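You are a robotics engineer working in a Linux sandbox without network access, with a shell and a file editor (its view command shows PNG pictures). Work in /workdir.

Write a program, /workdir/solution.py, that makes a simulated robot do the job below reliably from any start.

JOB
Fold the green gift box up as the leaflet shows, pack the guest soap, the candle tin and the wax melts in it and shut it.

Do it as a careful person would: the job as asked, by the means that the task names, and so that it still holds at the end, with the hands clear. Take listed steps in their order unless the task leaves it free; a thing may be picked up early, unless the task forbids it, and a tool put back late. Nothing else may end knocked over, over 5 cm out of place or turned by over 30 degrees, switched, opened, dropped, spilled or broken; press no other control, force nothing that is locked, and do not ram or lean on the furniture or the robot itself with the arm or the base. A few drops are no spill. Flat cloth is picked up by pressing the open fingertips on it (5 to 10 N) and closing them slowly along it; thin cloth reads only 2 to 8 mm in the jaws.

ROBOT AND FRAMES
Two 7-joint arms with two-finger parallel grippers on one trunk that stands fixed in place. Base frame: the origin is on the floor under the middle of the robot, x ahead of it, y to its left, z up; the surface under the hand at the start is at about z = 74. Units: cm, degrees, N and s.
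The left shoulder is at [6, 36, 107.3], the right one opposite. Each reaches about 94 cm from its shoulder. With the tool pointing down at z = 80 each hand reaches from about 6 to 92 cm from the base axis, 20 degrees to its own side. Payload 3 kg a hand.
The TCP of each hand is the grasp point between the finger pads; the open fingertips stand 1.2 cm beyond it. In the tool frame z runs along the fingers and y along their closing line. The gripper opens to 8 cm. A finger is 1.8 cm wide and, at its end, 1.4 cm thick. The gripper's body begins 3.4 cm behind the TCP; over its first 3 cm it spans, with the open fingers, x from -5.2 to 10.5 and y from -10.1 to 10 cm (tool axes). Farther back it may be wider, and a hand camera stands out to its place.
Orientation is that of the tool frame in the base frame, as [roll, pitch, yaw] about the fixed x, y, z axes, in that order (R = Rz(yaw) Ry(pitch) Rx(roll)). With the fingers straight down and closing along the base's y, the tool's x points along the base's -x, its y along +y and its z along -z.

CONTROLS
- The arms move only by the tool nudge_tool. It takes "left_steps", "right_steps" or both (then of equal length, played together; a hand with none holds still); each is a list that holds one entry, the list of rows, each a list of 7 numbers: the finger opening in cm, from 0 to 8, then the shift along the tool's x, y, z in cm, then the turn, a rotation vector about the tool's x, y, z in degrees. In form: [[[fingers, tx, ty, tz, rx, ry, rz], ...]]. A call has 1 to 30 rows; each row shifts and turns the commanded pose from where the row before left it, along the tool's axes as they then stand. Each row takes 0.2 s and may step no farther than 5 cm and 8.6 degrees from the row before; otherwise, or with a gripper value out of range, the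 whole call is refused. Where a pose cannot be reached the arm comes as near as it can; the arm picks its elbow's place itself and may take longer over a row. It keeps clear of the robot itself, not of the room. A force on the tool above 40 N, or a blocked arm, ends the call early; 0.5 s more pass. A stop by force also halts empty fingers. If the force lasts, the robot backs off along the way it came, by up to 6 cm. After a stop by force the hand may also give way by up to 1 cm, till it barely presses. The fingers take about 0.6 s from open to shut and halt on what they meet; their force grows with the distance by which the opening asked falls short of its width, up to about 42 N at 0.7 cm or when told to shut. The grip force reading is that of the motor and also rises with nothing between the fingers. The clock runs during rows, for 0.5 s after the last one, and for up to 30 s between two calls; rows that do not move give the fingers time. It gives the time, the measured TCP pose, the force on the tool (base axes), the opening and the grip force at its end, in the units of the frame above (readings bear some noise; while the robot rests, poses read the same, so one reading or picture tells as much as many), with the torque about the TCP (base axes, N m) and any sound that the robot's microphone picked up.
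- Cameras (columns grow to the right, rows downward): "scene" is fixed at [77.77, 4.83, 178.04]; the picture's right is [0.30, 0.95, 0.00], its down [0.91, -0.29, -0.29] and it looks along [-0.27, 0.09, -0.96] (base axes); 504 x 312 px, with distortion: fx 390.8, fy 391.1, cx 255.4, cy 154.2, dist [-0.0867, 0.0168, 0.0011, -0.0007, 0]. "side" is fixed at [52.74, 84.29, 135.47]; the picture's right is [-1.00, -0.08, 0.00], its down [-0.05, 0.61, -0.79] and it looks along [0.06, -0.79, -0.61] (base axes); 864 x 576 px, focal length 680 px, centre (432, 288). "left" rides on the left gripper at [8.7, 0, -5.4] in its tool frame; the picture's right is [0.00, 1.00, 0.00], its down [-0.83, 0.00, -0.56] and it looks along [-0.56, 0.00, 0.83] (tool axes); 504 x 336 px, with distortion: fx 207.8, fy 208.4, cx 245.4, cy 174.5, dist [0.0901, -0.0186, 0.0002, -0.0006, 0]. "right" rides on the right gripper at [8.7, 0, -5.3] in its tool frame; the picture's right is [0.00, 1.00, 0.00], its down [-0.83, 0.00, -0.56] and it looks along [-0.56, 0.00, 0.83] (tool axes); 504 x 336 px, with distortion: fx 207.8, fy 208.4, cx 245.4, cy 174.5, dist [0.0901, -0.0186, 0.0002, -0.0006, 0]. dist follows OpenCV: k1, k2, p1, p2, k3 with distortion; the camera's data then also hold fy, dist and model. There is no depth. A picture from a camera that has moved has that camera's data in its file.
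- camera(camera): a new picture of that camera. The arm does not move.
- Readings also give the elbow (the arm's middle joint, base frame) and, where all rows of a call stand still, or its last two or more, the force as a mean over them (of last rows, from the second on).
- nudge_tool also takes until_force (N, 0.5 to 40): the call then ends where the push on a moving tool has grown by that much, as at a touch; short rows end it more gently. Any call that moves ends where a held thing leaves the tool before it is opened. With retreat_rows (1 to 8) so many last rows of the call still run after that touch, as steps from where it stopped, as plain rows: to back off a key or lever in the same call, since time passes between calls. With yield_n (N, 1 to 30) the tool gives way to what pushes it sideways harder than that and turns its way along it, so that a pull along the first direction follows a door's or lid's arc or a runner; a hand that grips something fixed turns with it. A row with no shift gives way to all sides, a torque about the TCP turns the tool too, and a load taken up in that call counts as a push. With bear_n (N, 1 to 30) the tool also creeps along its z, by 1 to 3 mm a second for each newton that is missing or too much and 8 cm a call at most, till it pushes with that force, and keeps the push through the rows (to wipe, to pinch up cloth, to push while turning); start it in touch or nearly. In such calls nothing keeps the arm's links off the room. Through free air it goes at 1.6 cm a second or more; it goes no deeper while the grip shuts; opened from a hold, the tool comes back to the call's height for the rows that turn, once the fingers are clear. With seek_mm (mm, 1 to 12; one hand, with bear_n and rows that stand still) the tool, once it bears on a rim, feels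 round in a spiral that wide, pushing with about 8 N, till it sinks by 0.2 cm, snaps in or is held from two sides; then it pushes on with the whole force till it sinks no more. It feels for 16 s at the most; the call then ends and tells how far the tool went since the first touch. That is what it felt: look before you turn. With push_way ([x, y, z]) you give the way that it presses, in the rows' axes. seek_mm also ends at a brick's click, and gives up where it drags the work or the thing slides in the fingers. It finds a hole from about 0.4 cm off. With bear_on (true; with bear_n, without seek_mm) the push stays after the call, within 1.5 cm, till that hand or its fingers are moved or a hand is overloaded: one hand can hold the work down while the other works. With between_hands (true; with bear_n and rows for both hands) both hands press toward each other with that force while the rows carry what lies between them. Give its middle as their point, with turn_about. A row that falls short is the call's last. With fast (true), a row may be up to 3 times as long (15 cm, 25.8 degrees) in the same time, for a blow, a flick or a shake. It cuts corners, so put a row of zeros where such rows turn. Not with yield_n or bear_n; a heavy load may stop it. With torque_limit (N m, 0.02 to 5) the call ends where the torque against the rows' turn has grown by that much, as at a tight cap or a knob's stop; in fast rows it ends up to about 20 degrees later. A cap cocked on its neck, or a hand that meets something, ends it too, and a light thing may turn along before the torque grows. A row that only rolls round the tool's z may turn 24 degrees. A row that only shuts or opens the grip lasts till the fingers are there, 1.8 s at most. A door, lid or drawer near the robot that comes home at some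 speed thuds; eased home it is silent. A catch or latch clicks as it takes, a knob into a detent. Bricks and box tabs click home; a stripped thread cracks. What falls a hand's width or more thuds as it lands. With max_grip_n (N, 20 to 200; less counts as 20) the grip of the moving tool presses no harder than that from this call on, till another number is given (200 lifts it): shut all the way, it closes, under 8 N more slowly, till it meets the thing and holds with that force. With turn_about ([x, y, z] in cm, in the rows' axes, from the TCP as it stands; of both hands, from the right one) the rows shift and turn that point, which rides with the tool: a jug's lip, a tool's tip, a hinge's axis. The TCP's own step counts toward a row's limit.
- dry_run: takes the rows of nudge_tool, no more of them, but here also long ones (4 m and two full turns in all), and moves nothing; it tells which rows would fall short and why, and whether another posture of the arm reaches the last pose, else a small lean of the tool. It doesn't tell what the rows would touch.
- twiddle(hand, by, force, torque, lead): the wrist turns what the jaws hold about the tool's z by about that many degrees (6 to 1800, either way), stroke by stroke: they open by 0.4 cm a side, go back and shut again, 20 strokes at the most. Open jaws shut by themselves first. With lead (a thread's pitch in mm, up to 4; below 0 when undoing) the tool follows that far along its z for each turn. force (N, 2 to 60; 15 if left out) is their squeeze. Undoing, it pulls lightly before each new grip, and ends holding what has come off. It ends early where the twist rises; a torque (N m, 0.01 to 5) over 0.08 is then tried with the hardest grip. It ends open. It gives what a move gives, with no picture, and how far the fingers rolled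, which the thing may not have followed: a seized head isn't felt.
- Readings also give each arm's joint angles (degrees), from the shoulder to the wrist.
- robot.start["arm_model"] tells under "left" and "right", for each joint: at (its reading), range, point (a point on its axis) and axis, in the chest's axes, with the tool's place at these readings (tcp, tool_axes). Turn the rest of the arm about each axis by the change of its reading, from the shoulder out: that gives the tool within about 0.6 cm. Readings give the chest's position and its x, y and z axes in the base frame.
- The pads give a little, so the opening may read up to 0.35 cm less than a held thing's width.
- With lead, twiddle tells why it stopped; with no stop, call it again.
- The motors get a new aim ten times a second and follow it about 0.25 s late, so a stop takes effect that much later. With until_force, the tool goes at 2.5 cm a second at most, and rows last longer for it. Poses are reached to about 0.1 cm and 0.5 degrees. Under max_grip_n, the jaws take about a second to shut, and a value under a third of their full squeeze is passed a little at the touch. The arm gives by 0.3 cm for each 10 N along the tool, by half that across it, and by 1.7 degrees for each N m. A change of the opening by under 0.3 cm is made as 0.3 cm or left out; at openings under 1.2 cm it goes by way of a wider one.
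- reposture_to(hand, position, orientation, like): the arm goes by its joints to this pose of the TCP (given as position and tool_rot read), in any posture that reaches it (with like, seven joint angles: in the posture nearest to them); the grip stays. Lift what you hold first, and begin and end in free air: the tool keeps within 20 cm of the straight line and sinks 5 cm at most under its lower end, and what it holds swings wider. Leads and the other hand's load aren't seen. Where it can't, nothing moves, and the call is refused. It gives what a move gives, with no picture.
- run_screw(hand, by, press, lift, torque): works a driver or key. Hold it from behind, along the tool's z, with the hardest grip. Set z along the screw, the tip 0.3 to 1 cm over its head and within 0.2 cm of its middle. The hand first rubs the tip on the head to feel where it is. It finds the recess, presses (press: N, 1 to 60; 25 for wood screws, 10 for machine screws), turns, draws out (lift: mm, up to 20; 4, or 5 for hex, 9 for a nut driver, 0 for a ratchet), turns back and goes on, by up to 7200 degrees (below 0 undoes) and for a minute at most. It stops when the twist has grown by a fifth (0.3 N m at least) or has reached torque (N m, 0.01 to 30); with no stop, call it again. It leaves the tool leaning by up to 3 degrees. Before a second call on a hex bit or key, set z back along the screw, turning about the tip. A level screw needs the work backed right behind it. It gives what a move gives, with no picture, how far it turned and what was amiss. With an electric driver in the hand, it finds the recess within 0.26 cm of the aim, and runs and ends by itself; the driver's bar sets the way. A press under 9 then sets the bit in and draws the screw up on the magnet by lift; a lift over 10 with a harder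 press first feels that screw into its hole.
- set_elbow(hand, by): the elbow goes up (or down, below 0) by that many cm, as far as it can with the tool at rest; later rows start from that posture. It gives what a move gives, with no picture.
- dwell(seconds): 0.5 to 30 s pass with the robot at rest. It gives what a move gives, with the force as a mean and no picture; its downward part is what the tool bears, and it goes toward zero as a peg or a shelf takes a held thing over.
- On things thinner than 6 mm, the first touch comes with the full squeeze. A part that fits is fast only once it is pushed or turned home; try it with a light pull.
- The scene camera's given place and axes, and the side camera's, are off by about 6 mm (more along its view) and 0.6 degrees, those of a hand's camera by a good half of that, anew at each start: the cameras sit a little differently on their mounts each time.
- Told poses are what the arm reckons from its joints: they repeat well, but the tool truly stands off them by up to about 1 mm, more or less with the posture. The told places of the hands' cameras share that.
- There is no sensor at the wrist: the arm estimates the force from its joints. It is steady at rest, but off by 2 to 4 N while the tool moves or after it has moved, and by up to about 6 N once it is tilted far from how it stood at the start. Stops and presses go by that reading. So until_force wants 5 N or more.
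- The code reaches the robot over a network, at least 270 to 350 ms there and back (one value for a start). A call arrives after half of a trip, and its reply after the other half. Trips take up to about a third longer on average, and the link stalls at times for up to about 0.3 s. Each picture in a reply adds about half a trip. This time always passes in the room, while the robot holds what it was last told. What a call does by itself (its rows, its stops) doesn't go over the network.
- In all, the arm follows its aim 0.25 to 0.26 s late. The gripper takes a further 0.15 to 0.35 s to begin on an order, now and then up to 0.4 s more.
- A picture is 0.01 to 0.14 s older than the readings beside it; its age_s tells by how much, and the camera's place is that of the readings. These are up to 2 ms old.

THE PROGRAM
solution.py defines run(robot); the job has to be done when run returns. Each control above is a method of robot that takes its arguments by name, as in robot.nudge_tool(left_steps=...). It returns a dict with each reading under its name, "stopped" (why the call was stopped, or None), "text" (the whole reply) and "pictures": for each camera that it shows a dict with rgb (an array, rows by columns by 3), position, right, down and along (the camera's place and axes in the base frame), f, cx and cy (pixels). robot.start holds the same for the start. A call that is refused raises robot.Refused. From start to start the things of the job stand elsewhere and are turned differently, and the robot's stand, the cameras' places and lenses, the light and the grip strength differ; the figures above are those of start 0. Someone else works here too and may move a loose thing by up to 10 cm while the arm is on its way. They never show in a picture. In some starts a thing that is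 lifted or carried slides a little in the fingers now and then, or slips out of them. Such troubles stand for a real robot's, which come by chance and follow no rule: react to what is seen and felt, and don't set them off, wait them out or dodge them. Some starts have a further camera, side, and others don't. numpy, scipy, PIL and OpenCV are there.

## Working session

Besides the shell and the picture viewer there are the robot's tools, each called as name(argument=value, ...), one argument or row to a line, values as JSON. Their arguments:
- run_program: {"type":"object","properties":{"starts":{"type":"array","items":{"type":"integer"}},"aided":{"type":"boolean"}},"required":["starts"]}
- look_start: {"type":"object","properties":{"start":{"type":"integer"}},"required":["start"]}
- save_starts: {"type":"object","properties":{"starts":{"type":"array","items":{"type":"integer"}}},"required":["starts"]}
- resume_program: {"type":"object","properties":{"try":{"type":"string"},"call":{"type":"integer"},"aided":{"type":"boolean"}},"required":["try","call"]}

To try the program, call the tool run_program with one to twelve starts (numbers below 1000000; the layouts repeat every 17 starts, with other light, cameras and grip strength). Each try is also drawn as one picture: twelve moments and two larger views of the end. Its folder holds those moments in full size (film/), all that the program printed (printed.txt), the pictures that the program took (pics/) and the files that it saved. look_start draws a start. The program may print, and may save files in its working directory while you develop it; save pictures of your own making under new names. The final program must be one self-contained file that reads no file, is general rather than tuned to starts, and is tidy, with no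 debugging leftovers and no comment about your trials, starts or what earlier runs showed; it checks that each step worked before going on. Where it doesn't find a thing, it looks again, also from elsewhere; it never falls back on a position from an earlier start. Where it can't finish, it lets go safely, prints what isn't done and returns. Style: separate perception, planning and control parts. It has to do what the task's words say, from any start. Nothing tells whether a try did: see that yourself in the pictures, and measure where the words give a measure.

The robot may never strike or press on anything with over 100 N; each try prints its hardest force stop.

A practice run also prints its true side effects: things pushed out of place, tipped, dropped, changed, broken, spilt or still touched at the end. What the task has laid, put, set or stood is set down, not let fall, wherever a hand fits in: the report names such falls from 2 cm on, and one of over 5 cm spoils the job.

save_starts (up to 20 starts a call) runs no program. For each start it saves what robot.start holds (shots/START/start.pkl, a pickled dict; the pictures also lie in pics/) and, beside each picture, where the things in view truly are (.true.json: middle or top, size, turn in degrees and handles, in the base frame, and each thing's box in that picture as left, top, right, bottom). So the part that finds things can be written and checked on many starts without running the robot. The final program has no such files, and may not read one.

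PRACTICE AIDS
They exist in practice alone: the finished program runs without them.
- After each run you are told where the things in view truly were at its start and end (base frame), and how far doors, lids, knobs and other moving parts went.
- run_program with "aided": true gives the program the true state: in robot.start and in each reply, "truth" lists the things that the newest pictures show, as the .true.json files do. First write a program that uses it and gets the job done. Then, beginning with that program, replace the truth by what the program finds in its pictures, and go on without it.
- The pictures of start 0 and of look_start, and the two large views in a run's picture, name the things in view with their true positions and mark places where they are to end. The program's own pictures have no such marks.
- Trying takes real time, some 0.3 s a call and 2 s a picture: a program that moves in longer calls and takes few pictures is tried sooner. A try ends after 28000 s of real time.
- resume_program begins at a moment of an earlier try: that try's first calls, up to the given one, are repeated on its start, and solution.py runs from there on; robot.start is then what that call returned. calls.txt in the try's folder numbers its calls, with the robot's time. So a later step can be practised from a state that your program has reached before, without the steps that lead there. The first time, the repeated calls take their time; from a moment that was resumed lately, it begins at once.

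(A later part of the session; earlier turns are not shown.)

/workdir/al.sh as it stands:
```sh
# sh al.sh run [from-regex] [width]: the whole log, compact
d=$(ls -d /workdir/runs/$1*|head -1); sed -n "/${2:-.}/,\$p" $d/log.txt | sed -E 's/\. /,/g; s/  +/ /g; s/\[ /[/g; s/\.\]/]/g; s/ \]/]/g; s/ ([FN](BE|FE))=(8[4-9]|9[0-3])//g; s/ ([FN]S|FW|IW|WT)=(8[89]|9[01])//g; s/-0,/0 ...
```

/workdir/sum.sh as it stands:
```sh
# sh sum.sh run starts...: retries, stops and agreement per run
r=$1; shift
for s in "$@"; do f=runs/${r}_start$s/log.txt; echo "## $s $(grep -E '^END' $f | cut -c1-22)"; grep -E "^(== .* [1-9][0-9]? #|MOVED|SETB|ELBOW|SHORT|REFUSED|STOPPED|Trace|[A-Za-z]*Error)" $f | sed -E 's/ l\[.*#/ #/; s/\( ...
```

```bash
cd /workdir && sh sum.sh 113 9 1 3 6 7 12; sh al.sh 113_start1 '== lock the front' 220 | grep -v '^ITEMS' | head -70
```

```text
## 9 END t=923 real=1060 l[
== bring the blank within reach 1 #52 t=100
MOVED green gift box [0.  0.7 3.4] #272
MOVED green gift box [ 0.  -0.3 -2.1] #287
93 97 97 97 97 97 97 94 94 92 93 94 92 92 92 92 43 92 89 89 89 91 
## 1 END t=1311 real=1558 l
== lock the front wall 1 #250 t=513
MOVED green gift box [0.1 0.6 3.6] #314
REFUSED right it found no way there; nothing moved #335
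SHORT right hand out of reach, approached as far as the arm can: row 5 (row 5: the arm is stretched; short by 2.7 cm and 1.0 degre
SETBACK right hand out of reach, approached as far as the arm can: row 5 (row 5: the arm is stretched; short #336
SETBACK stopped in row 17 (right hand): the held thing left the tool; the commanded pose is now the measured #380
== pack the box 3 #433 t=924
MOVED guest soap [ 0.5 -2.2  0. ] #465
== shut the lid 1 #494 t=1063
== shut the lid 2 #527 t=1146
== shut the lid 3 #559 t=1226
STOPPED could not shut the lid #591
82 98 98 96 98 98 95 95 93 94 92 95 92 73 31 30 90 81 82 81 82 82 58 81 76 78 78 
## 3 END t=881 real=1015 l[
MOVED green gift box [0.  0.7 3.4] #252
MOVED green gift box [ 0.  -0.3 -2.1] #267
SETBACK the guest soap is not squarely in the jaws #302
== pack the box 3 #355 t=755
87 98 98 96 98 98 95 94 93 93 92 93 94 93 92 91 91 91 91 86 
## 6 END t=886 real=1029 l[
== bring the blank within reach 1 #52 t=97
MOVED green gift box [0.  0.8 3.4] #264
MOVED green gift box [ 0.  -0.2 -2.1] #278
85 98 98 98 98 98 98 95 95 93 93 92 94 94 93 92 92 91 92 86 
## 7 END t=1029 real=1202 l
SETBACK stopped in row 3 (right hand): the force on the tool passed its limit at 40 N #235
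== lock the front wall 1 #243 t=498
SETBACK stopped in row 3 (right hand): the force on the tool passed its limit at 45 N #264
== lock the front wall 2 #272 t=559
MOVED green gift box [0.1 0.7 3.4] #337
MOVED green gift box [ 0.  -0.3 -2.2] #352
86 98 98 97 98 98 95 95 93 93 94 96 95 94 95 92 92 93 91 91 91 86 
## 12 END t=943 real=1054 l[
REFUSED right it found no way there; nothing moved #1
MOVED green gift box [0.  0.8 3.5] #290
MOVED green gift box [ 0.  -0.3 -2.2] #304
82 97 97 97 98 98 94 94 92 92 92 94 94 94 94 93 92 92 92 86 
== lock the front wall 0 #198 t=401
ears pressed l[0.1 8.4 5.1] F[0,-2,16] g6.8 r[5.2 -12.0 22.9] F[0, 0, 1] g8.0 FS=82 Fw=17 IW=33 NS=81 Nw=17 [51.9, 5.1] -4.0 0 #204
ears pressed l[0.1 8.4 4.9] F[-4,-1,15] g6.0 r[5.2 -12.0 22.9] F[0, 0, 1] g8.0 FS=86 Fw=17 IW=33 NS=85 Nw=17 [51.9, 5.1] -4.0 0 #205
ears pressed l[0.1 8.4 4.5] F[-1,-2,15] g5.2 r[5.2 -12.0 22.9] F[0, 0, 1] g8.0 Fw=17 IW=33 Nw=17 [51.9, 5.1] -4.0 0 #206
over l[0.1 8.4 4.5] F[0,-2,15] g5.2 r[0.1 -9.7 5.7] F[0,-1, 2] g5.3 FS=92 FW=85 IW=64 WT=10 [51.9, 5.1] -4.0 0 #209
(pressed l[0.1 8.4 4.5] F[0,-2,15] g5.2 r[0.1 -9.3 3.7] F[0, 1, 6] g5.3 FS=92 IW=115 WT=12 [51.9, 5.1] -4.0 0 #210
(-6.6, 4.1, 10, 3.4) l[0.1 8.7 4.5] F[0,-3,14] g5.2 r[0.0 -7.9 3.8] F[0,1,4] g3.4 FS=92 FW=82 IW=119 WT=9 [51.9, 4.8] -4.0 0 #211
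(-6.2, 3.9, 0, 2.8) l[0.1 8.8 4.4] F[0,-1,15] g5.2 r[0.0 -7.3 3.8] F[-1,-1, 1] g2.9 FS=92 IW=123 WT=8 [51.9, 4.8] -4.0 0 #212
(-5.4, 3, 0, 3.5) l[0.1 8.8 4.5] F[0,-1,15] g5.2 r[0.1 -7.1 3.2] F[0,-8, 8] g3.4 FS=92 IW=123 WT=8 [51.9, 4.8] -4.0 0 #213
(-5.4, 1.1, 0, 3.5) l[0.1 8.8 4.5] F[-1,-1,15] g5.2 r[0.1 -7, 1.3] F[1,-5, 8] g3.6 FS=92 IW=129 WT=7 [51.9, 4.8] -4.0 0 #214
(-6.4, 1.3, 0, 2.4) l[0.1 8.7 4.5] F[-1,-1,16] g5.2 r[0.0 -7.2 1.2] F[2,2,1] g3.3 FS=92 IW=138 WT=2 [51.9, 4.8] -4.0 0 #215
(-7.2, 1.6, 0, 1.6) l[0.2 9.0 4.5] F[-1,-2,15] g5.2 r[0.1 -7.2 1.5] F[1, 6,-2] g3.3 BW=1 FBE=82 FS=92 IW=138 WT=2 [51.8, 4.5] -4.0 1 #216
centred l[0.1 8.4 11.8] F[-2,-2, 1] g5.4 r[-0.0 -7.8 1.7] F[0, 1,-1] g2.8 BW=-3 FBE=78 FS=92 IW=140 L=-2 NBE=83 WT=13 [51.9, 5.0] -3.0 10 #218
tabs 5 1.2 l[0.1 8.4 11.8] F[-2,-3, 1] g5.4 r[-0.0 -7.8 1.1] F[-2,-1, 8] g2.7 BW=-3 FBE=78 FS=92 IW=139 L=-2 NBE=83 WT=15 [51.9, 5.0] -3.0 11 #219
tabs 5 0.0 l[0.1 8.4 11.8] F[-2,-2, 1] g5.4 r[-0.0 -7.8 1.0] F[0,-1, 6] g2.6 BW=-3 FBE=78 FS=92 IW=138 L=-2 NBE=83 WT=17 [51.9, 5.0] -3.0 12 #220
tabs 18 0.0 l[0.1 8.3 11.8] F[-2,-3, 1] g5.4 r[0.0 -7.9 1.0] F[-3,-3,16] g2.6 BW=-3 FBE=78 FS=92 IW=137 L=-2 NBE=83 WT=19 [51.9, 5.1] -3.0 13 #221
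tabs 18 1.2 l[0.1 8.3 11.8] F[-2,-2, 1] g5.4 r[0.0 -7.8 1.0] F[-2,-3,18] g2.6 BW=-3 FBE=78 FS=92 IW=137 L=-2 NBE=83 WT=20 [51.9, 5.1] -3.0 13 #222
tabs 18 0.0 l[0.1 8.3 11.8] F[-2,-2, 1] g5.4 r[0.0 -7.8 1.0] F[-2,-3,18] g2.6 BW=-3 FBE=78 FS=92 IW=136 L=-2 NBE=83 WT=21 [51.9, 5.1] -3.0 13 #223
tabs 18 1.2 l[0.0 8.2 11.8] F[-2,-2, 1] g5.4 r[-0.0 -7.9 1.0] F[-3,-3,20] g2.6 BW=-3 FBE=78 FS=92 IW=136 L=-2 NBE=83 WT=22 [52.0, 5.2] -3.0 14 #224
tabs 5 1.2 l[0.2 8.2 11.8] F[-2,-2, 1] g5.4 r[0.0 -7.9 1.0] F[0,0, 4] g2.5 BW=-3 FBE=78 FS=92 IW=136 L=-2 NBE=83 WT=22 [51.8, 5.2] -3.0 14 #225
tabs 5 0.0 l[0.2 8.2 11.8] F[-2,-2, 1] g5.4 r[0.0 -7.9 1.0] F[0, 1, 4] g2.5 BW=-3 FBE=78 FS=92 IW=136 L=-2 NBE=83 WT=22 [51.8, 5.2] -3.0 14 #226
tabs 24 0.0 l[0.2 8.2 11.8] F[-1,-3, 1] g5.4 r[0.1 -7.9 1.0] F[-5,-3,22] g2.5 BW=-3 FBE=78 FS=92 IW=135 L=-2 NBE=83 WT=24 [51.8, 5.2] -3.0 14 #227
tabs 24 1.2 l[0.1 8.2 11.8] F[-2,-2, 1] g5.4 r[0.0 -7.9 1.0] F[-5,-5,22] g2.5 BW=-3 FBE=78 FS=92 IW=135 L=-2 NBE=83 WT=25 [51.9, 5.2] -3.0 14 #228
tabs 24 0.0 l[0.1 8.2 11.8] F[-2,-3, 1] g5.4 r[0.0 -7.9 1.0] F[-3,-3,26] g2.5 BW=-3 FBE=78 FS=92 IW=134 L=-2 NBE=83 WT=26 [51.9, 5.2] -3.0 14 #229
tabs 24 1.2 l[0.1 8.2 11.8] F[-2,-2, 1] g5.4 r[0.1 -7.9 1.0] F[-1,-3,25] g2.4 BW=-3 FBE=78 FS=92 IW=134 L=-2 NBE=83 WT=26 [51.9, 5.2] -3.0 14 #230
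tabs 5 1.2 l[0.1 8.2 11.8] F[-2,-2, 1] g5.4 r[0.0 -7.9 1.0] F[2,1,3] g2.4 BW=-3 FBE=78 FS=92 IW=134 L=-2 NBE=83 WT=27 [51.9, 5.2] -3.0 14 #231
tabs 5 0.0 l[0.2 8.2 11.8] F[-2,-2, 1] g5.4 r[0.1 -7.9 1.0] F[2,0, 5] g2.4 BW=-3 FBE=78 FS=92 IW=134 L=-2 NBE=83 WT=27 [51.8, 5.2] -3.0 14 #232
tabs 30 0.0 l[0.1 8.1 11.8] F[-2,-2, 1] g5.4 r[0.0 -8.0 1.0] F[-7,-5,28] g2.4 BW=-3 FBE=78 FS=92 IW=133 L=-2 NBE=83 WT=28 [51.9, 5.3] -3.0 14 #233
tabs 30 1.2 l[0.1 8.1 11.8] F[-2,-2, 1] g5.4 r[0.1 -8.0 1.0] F[-2,-4,29] g2.4 BW=-3 FBE=78 FS=92 IW=133 L=-2 NBE=83 WT=30 [51.9, 5.3] -3.0 14 #234
tabs 30 0.0 l[0.1 8.1 11.8] F[-2,-2, 1] g5.4 r[0.1 -8.0 1.0] F[-4,-5,28] g2.3 BW=-3 FBE=78 FS=92 IW=132 L=-2 NBE=83 WT=31 [51.9, 5.3] -3.0 15 #235
tabs 30 1.2 l[0.0 8.1 11.8] F[-2,-2, 1] g5.4 r[0.1 -8.0 1.0] F[-4,-5,33] g2.3 BW=-3 FBE=78 FS=92 IW=132 L=-2 NBE=83 WT=32 [52.0, 5.3] -3.0 15 #236
tabs 5 1.2 l[0.2 8.1 11.8] F[0,-3, 1] g5.4 r[0.1 -8.0 1,] F[0,-1, 4] g2.2 BW=-3 FBE=78 FS=92 IW=132 L=-2 NBE=83 WT=33 [51.8, 5.3] -3.0 15 #237
tabs 5 0.0 l[0.2 8.1 11.8] F[0,-3, 1] g5.4 r[0.0 -8.0 1.0] F[0,-1, 4] g2.2 BW=-3 FBE=78 FS=92 IW=132 L=-2 NBE=83 WT=33 [51.8, 5.3] -3.0 15 #238
tabs 30 0.0 l[0.2 8.0 11.8] F[0,-3, 1] g5.4 r[0.1 -8.1 1,] F[-5,-7,30] g2.2 BW=-3 FBE=78 FS=92 IW=131 L=-2 NBE=83 WT=34 [51.8, 5.4] -3.0 15 #239
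tabs 30 1.2 l[0.2 8.0 11.8] F[0,-3, 1] g5.4 r[0.1 -8.1 0.9] F[-5,-5,28] g2.2 BW=-3 FBE=78 FS=92 IW=130 L=-2 NBE=83 WT=36 [51.8, 5.4] -3.0 15 #240
tabs 30 0.0 l[0.1 8.0 11.8] F[0,-3, 1] g5.4 r[0.1 -8.1 0.9] F[-4,-5,27] g2.1 BW=-3 FBE=78 FS=92 IW=129 L=-2 NBE=83 WT=39 [51.9, 5.4] -3.0 15 #241
tabs 30 1.2 l[0.1 8.0 11.8] F[0,-3, 1] g5.4 r[0.1 -8.1 0.9] F[-4,-7,28] g2.0 BW=-3 FBE=78 FS=92 IW=129 L=-2 NBE=83 WT=40 [51.9, 5.4] -3.0 16 #242
seated l[0.1 8.0 11.8] F[0,-3, 1] g5.4 r[0.1 -8.1 0.9] F[-3,-7,30] g2.0 BW=-3 FBE=78 FS=92 IW=128 L=-2 NBE=83 WT=43 [51.9, 5.4] -3.0 16 #243
seated l[0.1 7.9 11.8] F[0,-3, 1] g5.4 r[0.2 -8.2 0.9] F[-3,-5,27] g1.9 BW=-3 FBE=78 FS=92 IW=126 L=-2 NBE=83 WT=45 [51.9, 5.5] -3.0 16 #244
OFF right [-0.0 0.0 -1.3] [44, 6,-11,128, 2, 47, 35] #246
SEEN 0.9 [51.8 4.9] -3.1 FBE=79 FS=79 Fw=18 F=19 FW=47 IW=50 NS=78 Nw=18 err [0.0 -0.0] -0.1 FW=-5 IW=-32 WT=27 #250
== lock the front wall 1 #250 t=513
ears pressed l[0.2 8.5 5.1] F[-2,-1,15] g6.8 r[5.0 -12.0 23.0] F[0,1,1] g7.9 FBE=77 FS=84 Fw=17 IW=82 NBE=83 NS=84 Nw=17 [51.8, 5.0] -3.0 0 #255
ears pressed l[0.2 8.6 4.8] F[-2,-1,15] g6.0 r[5.0 -12.1 23,] F[0,1,1] g7.9 FBE=77 Fw=17 IW=82 NBE=83 Nw=17 [51.8, 5.0] -3.0 0 #256
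ears pressed l[0.2 8.4 4.7] F[-2, 0,15] g5.4 r[5.0 -12.1 23.0] F[0,1,1] g7.9 FBE=79 FS=92 Fw=17 IW=82 NS=92 Nw=17 [51.8, 5.0] -3.0 0 #257
(pressed l[0.1 8.2 4.7] F[1,-3,14] g5.3 r[0.0 -8.2 4.3] F[1,2,2] g3.0 FBE=82 FS=92 FW=78 IW=96 NS=92 WT=27 [51.9, 5.3] -4.0 0 #260
(-6.6, 4.1, 10, 3.4) l[0.1 8.2 4.6] F[1,-3,16] g5.3 r[0.1 -8.4 4.3] F[-3, 3,11] g3.5 FBE=82 FS=92 FW=75 IW=98 NS=92 WT=26 [51.9, 5.3] -4.0 0 #261
(-6.2, 3.9, 0, 2.8) l[0.1 8.2 4.7] F[1,-3,14] g5.3 r[0.0 -7.9 4,] F[1,-1, 4] g2.8 FBE=82 FS=92 FW=84 IW=109 NS=92 WT=26 [51.9, 5.3] -4.0 0 #262
(-5.4, 3, 0, 3.5) l[0.1 8.2 4.7] F[1,-3,14] g5.3 r[0.0 -7.5 3.0] F[-1, 1, 2] g3.5 FBE=82 FS=92 FW=85 IW=109 NS=92 WT=29 [51.9, 5.3] -4.0 0 #263
(-5.4, 1.1, 0, 3.5) l[0.1 8.2 4.7] F[1,-3,14] g5.3 r[0.0 -7.4 1.1] F[0, 1, 3] g3.5 FBE=82 FS=92 IW=117 NS=92 WT=30 [51.9, 5.3] -4.0 0 #264
(-6.4, 1.3, 0, 2.4) l[0.3 8.3 4.7] F[0,-1,15] g5.3 r[-0.0 -7.6 1.2] F[0, 4,-0] g2.4 FBE=80 FS=92 IW=129 NS=92 WT=29 [51.8, 5.1] -3.0 0 #265
(-7.2, 1.6, 0, 1.6) l[0.3 8.5 4.7] F[-2, 0,16] g5.3 r[-0.0 -7.9 1.6] F[1, 5,-2] g1.7 BW=2 FBE=80 FS=92 IW=130 NS=92 WT=37 [51.8, 5.0] -3.0 2 #266
STOP stopped in row 2 (right hand): the held thing left the tool; the commanded pose is now the measured one #267
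centred l[0.1 8.2 12.7] F[0,-1, 1] g5.4 r[-0.0 -8.2 1.8] F[0, 0,-1] g1.0 FBE=80 FS=92 IW=125 L=0 NS=92 WT=52 [51.9, 5.2] -3.0 1 #269
tabs 5 1.2 l[0.1 8.3 12.7] F[0,-1, 1] g5.4 r[-0.0 -8.1 1.4] F[-1,-1, 4] g1.4 FBE=80 IW=125 WT=46 [51.9, 5.1] -3.0 0 #270
tabs 5 0.0 l[0.1 8.1 12.7] F[0,-1, 1] g5.4 r[-0.0 -8.3 1.3] F[-1,-1, 6] g0.9 FBE=80 IW=122 WT=58 [51.9, 5.3] -3.0 0 #271
tabs 18 0.0 l[0.1 8.1 12.7] F[0,-1, 1] g5.4 r[-0.0 -8.3 1.3] F[-5,-4,18] g0.9 FBE=80 IW=120 WT=59 [51.9, 5.3] -3.0 0 #272
tabs 18 1.2 l[0.1 8.3 12.7] F[0,-1, 1] g5.4 r[-0.0 -8.0 1.0] F[-5,-4,18] g1.4 FBE=80 IW=120 WT=52 [51.9, 5.1] -3.0 0 #273
tabs 18 0.0 l[-0.1 8.1 12.7] F[0,-1, 1] g5.4 r[0.0 -8.3 0.9] F[-4,-4,19] g0.9 FBE=80 IW=121 WT=59 [52.0, 5.3] -4.0 0 #274
tabs 18 1.2 l[-0.1 8.1 12.7] F[0,-1, 1] g5.4 r[0.1 -8.2 0.9] F[-3,-2,16] g1.2 FBE=80 IW=111 WT=66 [52.0, 5.3] -4.0 0 #275
tabs 5 1.2 l[-0.0 8.1 12.7] F[0,-1, 1] g5.4 r[0.0 -8.2 0.9] F[1,0, 6] g1.2 FBE=80 IW=113 WT=64 [52.0, 5.3] -4.0 0 #276
tabs 5 0.0 l[0.0 8.1 12.7] F[0,-1, 1] g5.4 r[-0.1 -8.3 0.9] F[0, 0, 4] g0.9 FBE=80 IW=118 WT=61 [52.0, 5.3] -3.0 0 #277
tabs 24 0.0 l[0.0 8.1 12.7] F[0,-1, 1] g5.4 r[-0.1 -8.3 0.9] F[-7,-6,25] g0.9 FBE=80 IW=118 WT=61 [52.0, 5.3] -3.0 0 #278
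tabs 24 1.2 l[0.0 8.1 12.7] F[0,-1, 1] g5.4 r[-0.0 -8.1 0.8] F[-4,-2,23] g1.3 FBE=80 IW=106 WT=69 [52.0, 5.3] -3.0 0 #279
tabs 24 0.0 l[0.0 8.0 12.7] F[0,-1, 1] g5.4 r[-0.0 -8.3 0.8] F[-4,-3,24] g0.9 FBE=80 IW=107 WT=73 [52.0, 5.4] -3.0 0 #280
HEARD click, click #281
tabs 24 1.2 l[0.0 8.0 12.7] F[0,-1, 1] g5.4 r[-0.0 -8.2 0.7] F[-4,-2,24] g1.2 FBE=80 IW=99 WT=80 [52.0, 5.4] -3.0 0 #281
seated l[0.0 8.0 12.7] F[0,-1, 1] g5.4 r[-0.0 -8.1 0.6] F[-5,-3,29] g1.2 FBE=80 IW=93 WT=87 [52.0, 5.4] -3.0 0 #282
seated l[0.0 8.0 12.7] F[0,-1, 1] g5.4 r[-0.0 -8.1 0.6] F[-6,-2,30] g1.6 FBE=80 IW=92 [52.0, 5.4] -3.0 0 #283
OFF right [0.1 0.0 -1.2] [48, 6,-16,127, 2, 48, 34] #285
```

View /workdir/runs/113_start1/film.png

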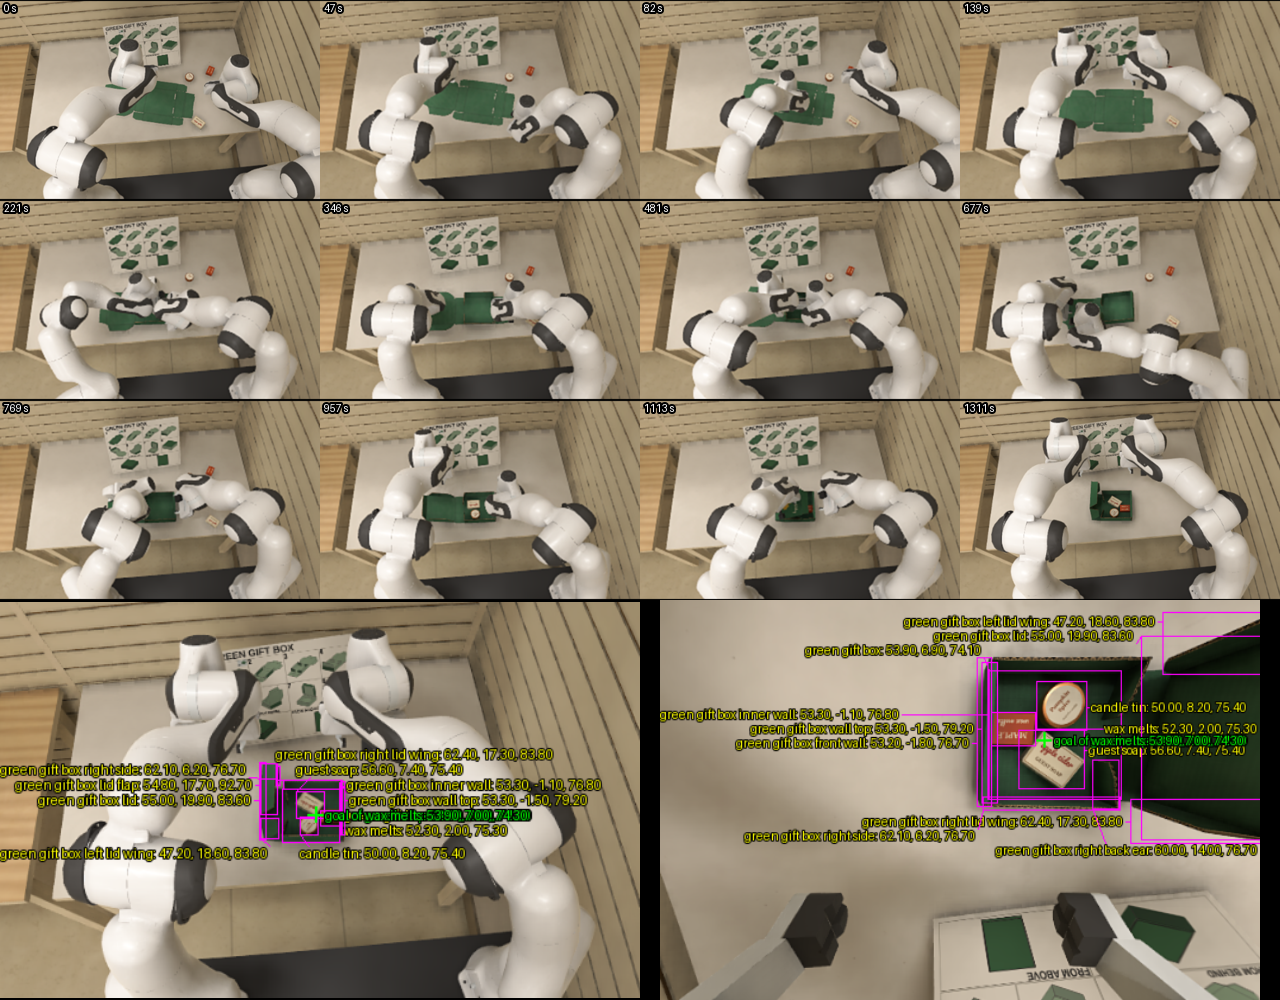

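```bash
cd /workdir && sh al.sh 113_start1 '== raise the back' 210 | grep -v '^ITEMS' | sed -n 1,75p
```

```text
== raise the back wall 0 #290 t=597
front held l[4.8 21.5 23.0] F[0,-2,-2] g8.0 r[0.1 -8.4 5.4] F[-5, 1,20] g8.0 FBE=80 Fw=17 IW=92 WT=87 [52.0, 5.4] -3.0 0 #295
flap tipped l[1.9 28.3 3.2] F[-1, 1, 2] g5.4 r[0.0 -8.4 5.3] F[-3,-4,20] g8.0 Fw=17 F=76 IW=92 Nw=17 WT=87 [52.1, 5.2] -3.0 0 #298
flap between l[1.9 29.8 0.8] F[0,1,1] g1.4 r[0.0 -8.4 5.3] F[-3,-4,20] g8.0 Fw=17 F=68 IW=92 Nw=17 WT=87 [52.1, 5.2] -3.0 0 #299
flap pinched l[1.8 30.1 0.7] F[0,-5, 1] g0.3 r[0.0 -8.4 5.3] F[-2,-2,20] g8.0 Fw=17 F=75 IW=92 Nw=17 WT=87 [52.1, 5.2] -3.0 0 #300
led (50, 35) 0.3 l[1.9 22.3 17.0] F[-2,-2,-1] g0.3 r[0.1 -8.7 5.3] F[-2,-3,19] g8.0 Fw=17 F=29 IW=92 L=34 Nw=17 WT=87 [52.1, 5.4] -3.0 3 #301
led (92, -4) 0.3 l[1.8 7.5 21.9] F[0,-1, 1] g0.3 r[0.1 -9.2 5.2] F[-2,-6,19] g8.0 Fw=17 F=-20 IW=92 L=76 Nw=17 WT=87 [52.2, 5.8] -3.0 10 #302
led (30, 22) 0.3 l[1.8 26.7 11.2] F[-1,-1,-1] g0.3 r[0.0 -9.1 4.9] F[-1,0,20] g8.0 Fw=17 F=13 IW=92 L=34 Nw=17 WT=87 [52.2, 6.0] -3.0 0 #303
lid let go l[1.8 31.9 17.7] F[1, 1,-0] g5.0 r[0.0 -9.1 4.9] F[0,0,18] g8.0 Fw=17 F=4 IW=92 L=31 WT=87 [52.2, 6.0] -3.0 0 #304
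OFF right [0, 0.1 -1.3] [32, 3, -4, 136, 62, 37,-110] #305
SEEN 0.7 [52.2 5.6] -2.9 LOCKED BW=28 FBE=78 Fw=18 F=19 NBE=82 Nw=18 err [0.0 -0.3] 0.1 F=14 L=-31 #309
== fold the wings in 0 #309 t=648
MOVED green gift box [0.1 0.6 3.6] #314
lid down l[7.9 30.1 24.9] F[-1, 1,-1] g8.0 r[-10.1 22.9 0.9] F[-1,0, 1] g5.4 BW=5 FBE=81 Fw=17 F=4 IW=92 L=14 Nw=17 [52.3, 6.6] -3.0 17 #314
over wing l[10.1 26.0 3.3] F[1,-2, 0] g5.4 r[-10.1 23.0 0.9] F[-1, 0, 1] g5.4 BW=5 FBE=81 Fw=17 F=4 IW=92 L=13 Nw=17 [52.3, 6.5] -3.0 16 #315
bent l[1.7 26.7 1.4] F[3,-2, 3] g5.5 r[-9.0 23.6 0.9] F[-4,-2, 1] g5.5 BW=5 FBE=81 Fw=166 F=4 IW=92 L=7 Nw=20 [51.7, 5.7] -4.0 12 #318
short 0.0 l[1.7 26.8 1.4] F[3,-1, 3] g5.5 r[-9.0 23.7 0.9] F[-4,-1, 1] g5.5 BW=5 FBE=81 Fw=166 F=4 IW=92 L=7 Nw=20 [51.7, 5.6] -4.0 11 #319
bent l[5.1 27.1 0.9] F[3,0, 1] g5.5 r[-1.8 24.1 1.5] F[-3,-1, 4] g5.5 BW=4 FBE=81 Fw=98 F=4 IW=92 Nw=163 WT=87 [52.7, 5.2] -2.0 4 #323
short 0.0 l[5.1 27.1 0.8] F[3,0,1] g5.5 r[-1.8 24.1 1.5] F[-3,-1, 4] g5.5 BW=4 FBE=81 Fw=98 F=4 IW=92 Nw=163 WT=87 [52.7, 5.2] -2.0 4 #324
released l[7.9 27.1 2.9] F[-1,-2, 0] g5.4 r[-7.8 24.3 3.1] F[1,1,0] g5.4 BW=3 FBE=81 Fw=92 F=4 IW=92 L=4 Nw=90 [52.6, 5.2] -2.0 0 #326
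left off l[7.9 27.1 23.2] F[0,-1,-0] g5.4 r[-7.8 24.4 3.0] F[1,1,0] g5.4 BW=3 FBE=81 Fw=92 F=4 IW=92 L=4 Nw=90 [52.6, 5.2] -2.0 0 #327
lid up l[7.9 27.1 23.3] F[-1, 0,-1] g5.4 r[-8.0 18.2 14.8] F[-1, 0,-0] g5.4 BW=3 FBE=81 Fw=92 F=4 L=4 Nw=90 WT=87 [52.6, 5.2] -2.0 0 #328
SEEN 0.3 [52.8 16.0] -0.2 LOCKED BW=70 FBE=77 Fw=88 F=19 NBE=83 Nw=88 err [0.2 10.8] 1.8 FBE=-4 F=15 #333
REFUSED right it found no way there; nothing moved l[5.1 37.4 26.9] F[0,-1,-2] g8.0 r[4.4 -11.6 29.0] F[0,2,0] g8.0 Fw=92 F=4 IW=92 L=4 Nw=90 WT=87 [52.6, 5.2] -2.0 0 #335
SHORT right hand out of reach, approached as far as the arm can: row 5 (row 5: the arm is stretched; short by 2.7 cm and 1.0 degrees) #336
SETBACK right hand out of reach, approached as far as the arm can: row 5 (row 5: the arm is stretched; short l[5.1 37.4 26.9] F[0,0,-1] g8.0 r[9.1 3.6 29.0] F[1,2,1] g8.0 FBE=81 Fw=92 F=4 IW=92 L=4 Nw=90 WT=87 
SEEN 0.3 [52.8 16.4] 0.2 LOCKED BW=71 FBE=78 Fw=12 F=19 NBE=82 Nw=12 err [0.2 11.2] 2.2 Fw=-80 F=15 #341
SEEN 0.9 [52.6 4.9] -2.3 LOCKED BW=4 FBE=80 Fw=91 F=19 Nw=88 err [0.0 -0.3] -0.3 F=15 #347
== fold the flap in 0 #347 t=736
front held l[7.6 38.6 27.0] F[-1,-2,-0] g8.0 r[0.0 -8.7 5.2] F[-4, 0,18] g8.0 BW=3 FBE=81 F=4 IW=92 WT=87 [52.6, 5.2] -2.0 0 #352
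flap tipped l[2.1 28.3 3.5] F[-1, 4, 8] g5.4 r[0.0 -8.6 5.1] F[-4,-6,20] g8.0 Fw=92 F=75 IW=92 Nw=90 WT=87 [52.7, 4.8] -2.0 0 #356
flap between l[2.1 30.2 2.5] F[-1, 1, 2] g1.3 r[0.0 -8.6 5.1] F[-4,-4,20] g8.0 Fw=92 F=71 IW=92 L=1 Nw=90 WT=87 [52.7, 4.8] -2.0 0 #357
flap pinched l[2.1 30.5 2.5] F[-1,-5, 2] g0.3 r[0.0 -8.6 5.1] F[-3,-3,20] g8.0 Fw=92 F=74 IW=92 L=1 Nw=90 WT=87 [52.7, 4.8] -2.0 0 #358
led (22, 120) 0.3 l[2.0 26.3 9.6] F[3,-2, 1] g0.3 r[-0.0 -8.6 5.2] F[0,-1,19] g8.0 Fw=92 F=113 IW=92 L=22 Nw=90 WT=87 [52.8, 5.0] -2.0 0 #359
led (28, 60) 0.3 l[2.0 27.3 12.4] F[0,-4,-2] g0.3 r[-0.0 -8.8 5.2] F[0,-2,19] g8.0 Fw=92 F=55 IW=92 L=22 Nw=90 WT=87 [52.8, 5.1] -2.0 1 #360
lid let go l[2.1 27.5 19.0] F[-1,-1,-0] g5.0 r[-0.0 -8.7 5.2] F[0,0,20] g8.0 Fw=92 F=55 IW=92 L=12 WT=87 [52.8, 5.1] -2.0 0 #361
OFF right [0.0 0.1 -0.8] [33, 4, -6, 134, 61, 38,-109] #362
SEEN 0.8 [52.8 5.1] -2.1 LOCKED BW=4 Fw=85 F=60 Nw=84 err [0.0 0.0] -0.1 FBE=4 Fw=-7 F=5 L=-12 Nw=-6 #366
== pack the box 0 #366 t=784
gripped l[4.9 21.8 23.0] F[0,-2,-1] g8.0 r[-9.2 -29.5 0.9] F[0, 1,-0] g4.6 BW=4 FBE=81 Fw=92 F=55 IW=92 L=12 Nw=90 WT=87 [52.8, 5.1] -2.0 0 #378
STOP stopped in row 17 (right hand): the held thing left the tool; the commanded pose is now the measured one #380
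SETBACK stopped in row 17 (right hand): the held thing left the tool; the commanded pose is now the measured l[4.9 21.7 23.0] F[-1,-2,-0] g8.0 r[0.4 -17.3 4.2] F[-1, 0, 1] g3.2 Fw=92 F=55 IW=92 L=12 Nw=90 WT=87
SEEN 0.8 [52.8 5.1] -1.7 LOCKED BW=4 Fw=83 F=60 Nw=86 err [0.0 0.0] 0.3 Fw=-9 F=5 L=-12 Nw=-4 #389
== pack the box 1 #389 t=829
gripped l[5.0 22.1 23.0] F[-2,-1,-1] g8.0 r[-2.4 -21.1 0.8] F[0, 1, 0] g4.6 Fw=92 F=55 IW=92 L=12 Nw=90 WT=87 [52.8, 5.1] -2.0 0 #400
carried l[5.0 22.1 23.0] F[-1,-1,-0] g8.0 r[2.3 3.1 7.5] F[-1, 0,-0] g4.6 BW=4 FBE=81 Fw=92 IW=92 WT=87 [52.8, 5.1] -2.0 0 #402
down l[5.0 22.1 23.0] F[0, 0,-1] g8.0 r[2.3 3.1 1.1] F[-1, 1, 0] g4.6 BW=4 FBE=81 IW=92 L=12 WT=87 [52.8, 5.1] -2.0 0 #403
SEEN 0.8 [52.8 5.1] -1.8 LOCKED BW=4 Fw=83 F=60 Nw=85 err [0.0 0.0] 0.2 FBE=4 Fw=-9 F=5 L=-12 Nw=-5 #410
== pack the box 2 #410 t=872
gripped l[4.8 22.1 23.0] F[0,-2, 0] g8.0 r[19.2 -18.9 0.9] F[-1, 1, 0] g5.1 BW=4 FBE=81 Fw=92 F=55 IW=92 L=12 Nw=90 WT=87 [52.8, 5.1] -2.0 0 #422
carried l[4.8 22.1 23.0] F[-1,-1, 0] g8.0 r[-3.7 2.4 7.6] F[-1, 0,-1] g5.1 BW=4 FBE=81 Fw=92 IW=92 WT=87 [52.8, 5.1] -2.0 0 #425
down l[4.8 22.1 23.0] F[0,-2, 1] g8.0 r[-3.7 2.4 1.2] F[0, 0, 1] g5.1 BW=4 FBE=81 IW=92 Nw=90 WT=87 [52.8, 5.1] -2.0 0 #426
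SEEN 0.8 [52.8 5.1] -1.7 LOCKED BW=4 Fw=83 F=60 Nw=86 err [0.0 0.0] 0.3 Fw=-9 F=5 L=-12 Nw=-4 #433
== pack the box 3 #433 t=924
gripped l[4.9 22.1 23.0] F[1,-2,-0] g8.0 r[23.1 -32.2 0.9] F[0, 0, 0] g3.7 BW=4 FBE=81 Fw=92 F=55 L=12 Nw=90 WT=87 [52.8, 5.1] -2.0 0 #444
carried l[4.9 22.1 23.0] F[-1,-1,-1] g8.0 r[0.1 -3.7 7.5] F[-2,-1, 0] g3.7 BW=4 FBE=81 Fw=92 IW=92 WT=87 [52.8, 5.1] -2.0 0 #447
down l[4.9 22.1 23.0] F[0,-1,-1] g8.0 r[0.1 -3.7 1.2] F[0,1,0] g3.7 BW=4 FBE=81 Fw=92 IW=92 WT=87 [52.8, 5.1] -2.0 0 #448
SEEN 0.8 [52.8 5.2] -1.7 LOCKED BW=4 Fw=82 F=60 Nw=86 err [0.0 0.1] 0.3 FBE=4 Fw=-9 F=5 L=-12 Nw=-4 #455
== shut the lid 0 #455 t=975
front held l[-0.3 29.2 6.5] F[0,-1, 1] g8.0 r[0, -7.9 5.7] F[-5,0,20] g8.0 Fw=92 F=55 IW=92 L=18 Nw=90 WT=87 [52.9, 4.7] -2.0 0 #463
MOVED guest soap [0.5 -2.2 0,] #465
lid 42 l[-0.2 3.8 11.5] F[-2,-1, 2] g7.1 r[0.0 -7.9 5.7] F[-4, 0,20] g8.0 FBE=130 Fw=135 F=56 IW=93 L=124 NBE=161 Nw=106 WT=87 [52.9, 4.7] -2.0 0 #465
pivoted l[-0.2 8.1 8.5] F[-1,-1, 2] g7.1 r[0.0 -7.9 5.7] F[-3, 0,19] g8.0 BW=14 FBE=130 Fw=134 F=56 IW=93 L=121 Nw=102 WT=87 [52.9, 4.7] -2.0 0 #466
OFF right [-0.0 -0.0 -0.8] [27, 20, -3, 133, 78, 36,-133] #467
hold off l[-0.2 8.2 8.5] F[-1,0, 2] g7.1 r[0.1 -14.6 9.6] F[-2, 1, 1] g8.0 BW=14 FBE=130 Fw=134 F=56 IW=93 L=121 NBE=164 Nw=102 WT=86 [52.9, 4.7] -2.0 0 #468
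lid 72 l[-0.1 5.9 6.3] F[-4,-2,18] g7.0 r[0.0 -14.6 9.6] F[-2, 1, 2] g8.0 BW=25 FBE=168 Fw=109 F=56 IW=94 L=127 NBE=171 Nw=102 WT=85 [52.9, 4.7] -2.0 0 #469
tuck l[-0.1 5.9 6.3] F[-3,-3,17] g7.0 r[-0.0 -11.6 9.7] F[0,0, 1] g8.0 BW=25 FBE=168 Fw=108 F=56 IW=94 L=127 NBE=171 Nw=102 WT=85 [52.9, 4.7] -2.0 0 #470
tuck l[-0.1 5.9 6.3] F[-3,-2,17] g7.0 r[-0.0 -10.3 8.8] F[-1, 0, 1] g8.0 BW=25 FBE=168 Fw=108 F=56 IW=94 L=127 NBE=171 Nw=103 WT=85 [52.9, 4.7] -2.0 0 #471
tuck l[-0.1 5.9 6.3] F[-3,-2,17] g7.0 r[0.0 -9.4 7.4] F[-1, 1, 2] g8.0 BW=25 Fw=108 F=56 IW=94 L=127 NBE=171 Nw=103 WT=85 [52.9, 4.7] -2.0 0 #472
tuck l[-0.1 5.9 6.3] F[-3,-3,18] g7.0 r[0.0 -8.3 6.9] F[-1, 1, 1] g8.0 BW=25 Fw=108 F=56 IW=94 L=127 NBE=171 Nw=104 WT=85 [52.9, 4.7] -2.0 0 #473
tuck l[-0.0 5.9 6.3] F[-2,-2,17] g7.0 r[-0.0 -7.3 6.3] F[-1, 1, 2] g8.0 BW=25 Fw=108 F=56 IW=94 L=127 NBE=170 Nw=104 WT=85 [52.9, 4.7] -2.0 0 #474
lid 79 l[-0.0 5.5 6.0] F[-3,-7,24] g7.0 r[0.0 -7.7 6.3] F[-1, 2, 2] g8.0 BW=29 Fw=108 F=56 IW=94 L=127 NBE=172 Nw=104 WT=85 [52.9, 4.8] -2.0 0 #475
off l[-0.1 5.5 6.0] F[-3,-6,23] g7.0 r[-0.0 -12.2 7,] F[-1, 2, 2] g8.0 BW=29 FBE=170 Fw=108 IW=94 L=127 NBE=172 Nw=105 WT=85 [53.0, 4.8] -2.0 0 #476
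lid 85 l[-0.1 5.3 5.8] F[-3,-9,32] g7.0 r[-0.1 -12.2 7.0] F[-1, 2, 2] g8.0 BW=32 Fw=108 F=56 IW=94 L=127 NBE=172 Nw=106 WT=85 [53.0, 4.8] -2.0 0 #477
lid 90 l[-0.1 5.3 5.8] F[-2,-8,31] g6.9 r[-0.1 -5.4 6.2] F[0,1,2] g8.0 BW=32 Fw=110 F=62 IW=94 L=127 NBE=171 Nw=110 WT=85 [53.0, 4.9] -2.0 0 #479
```

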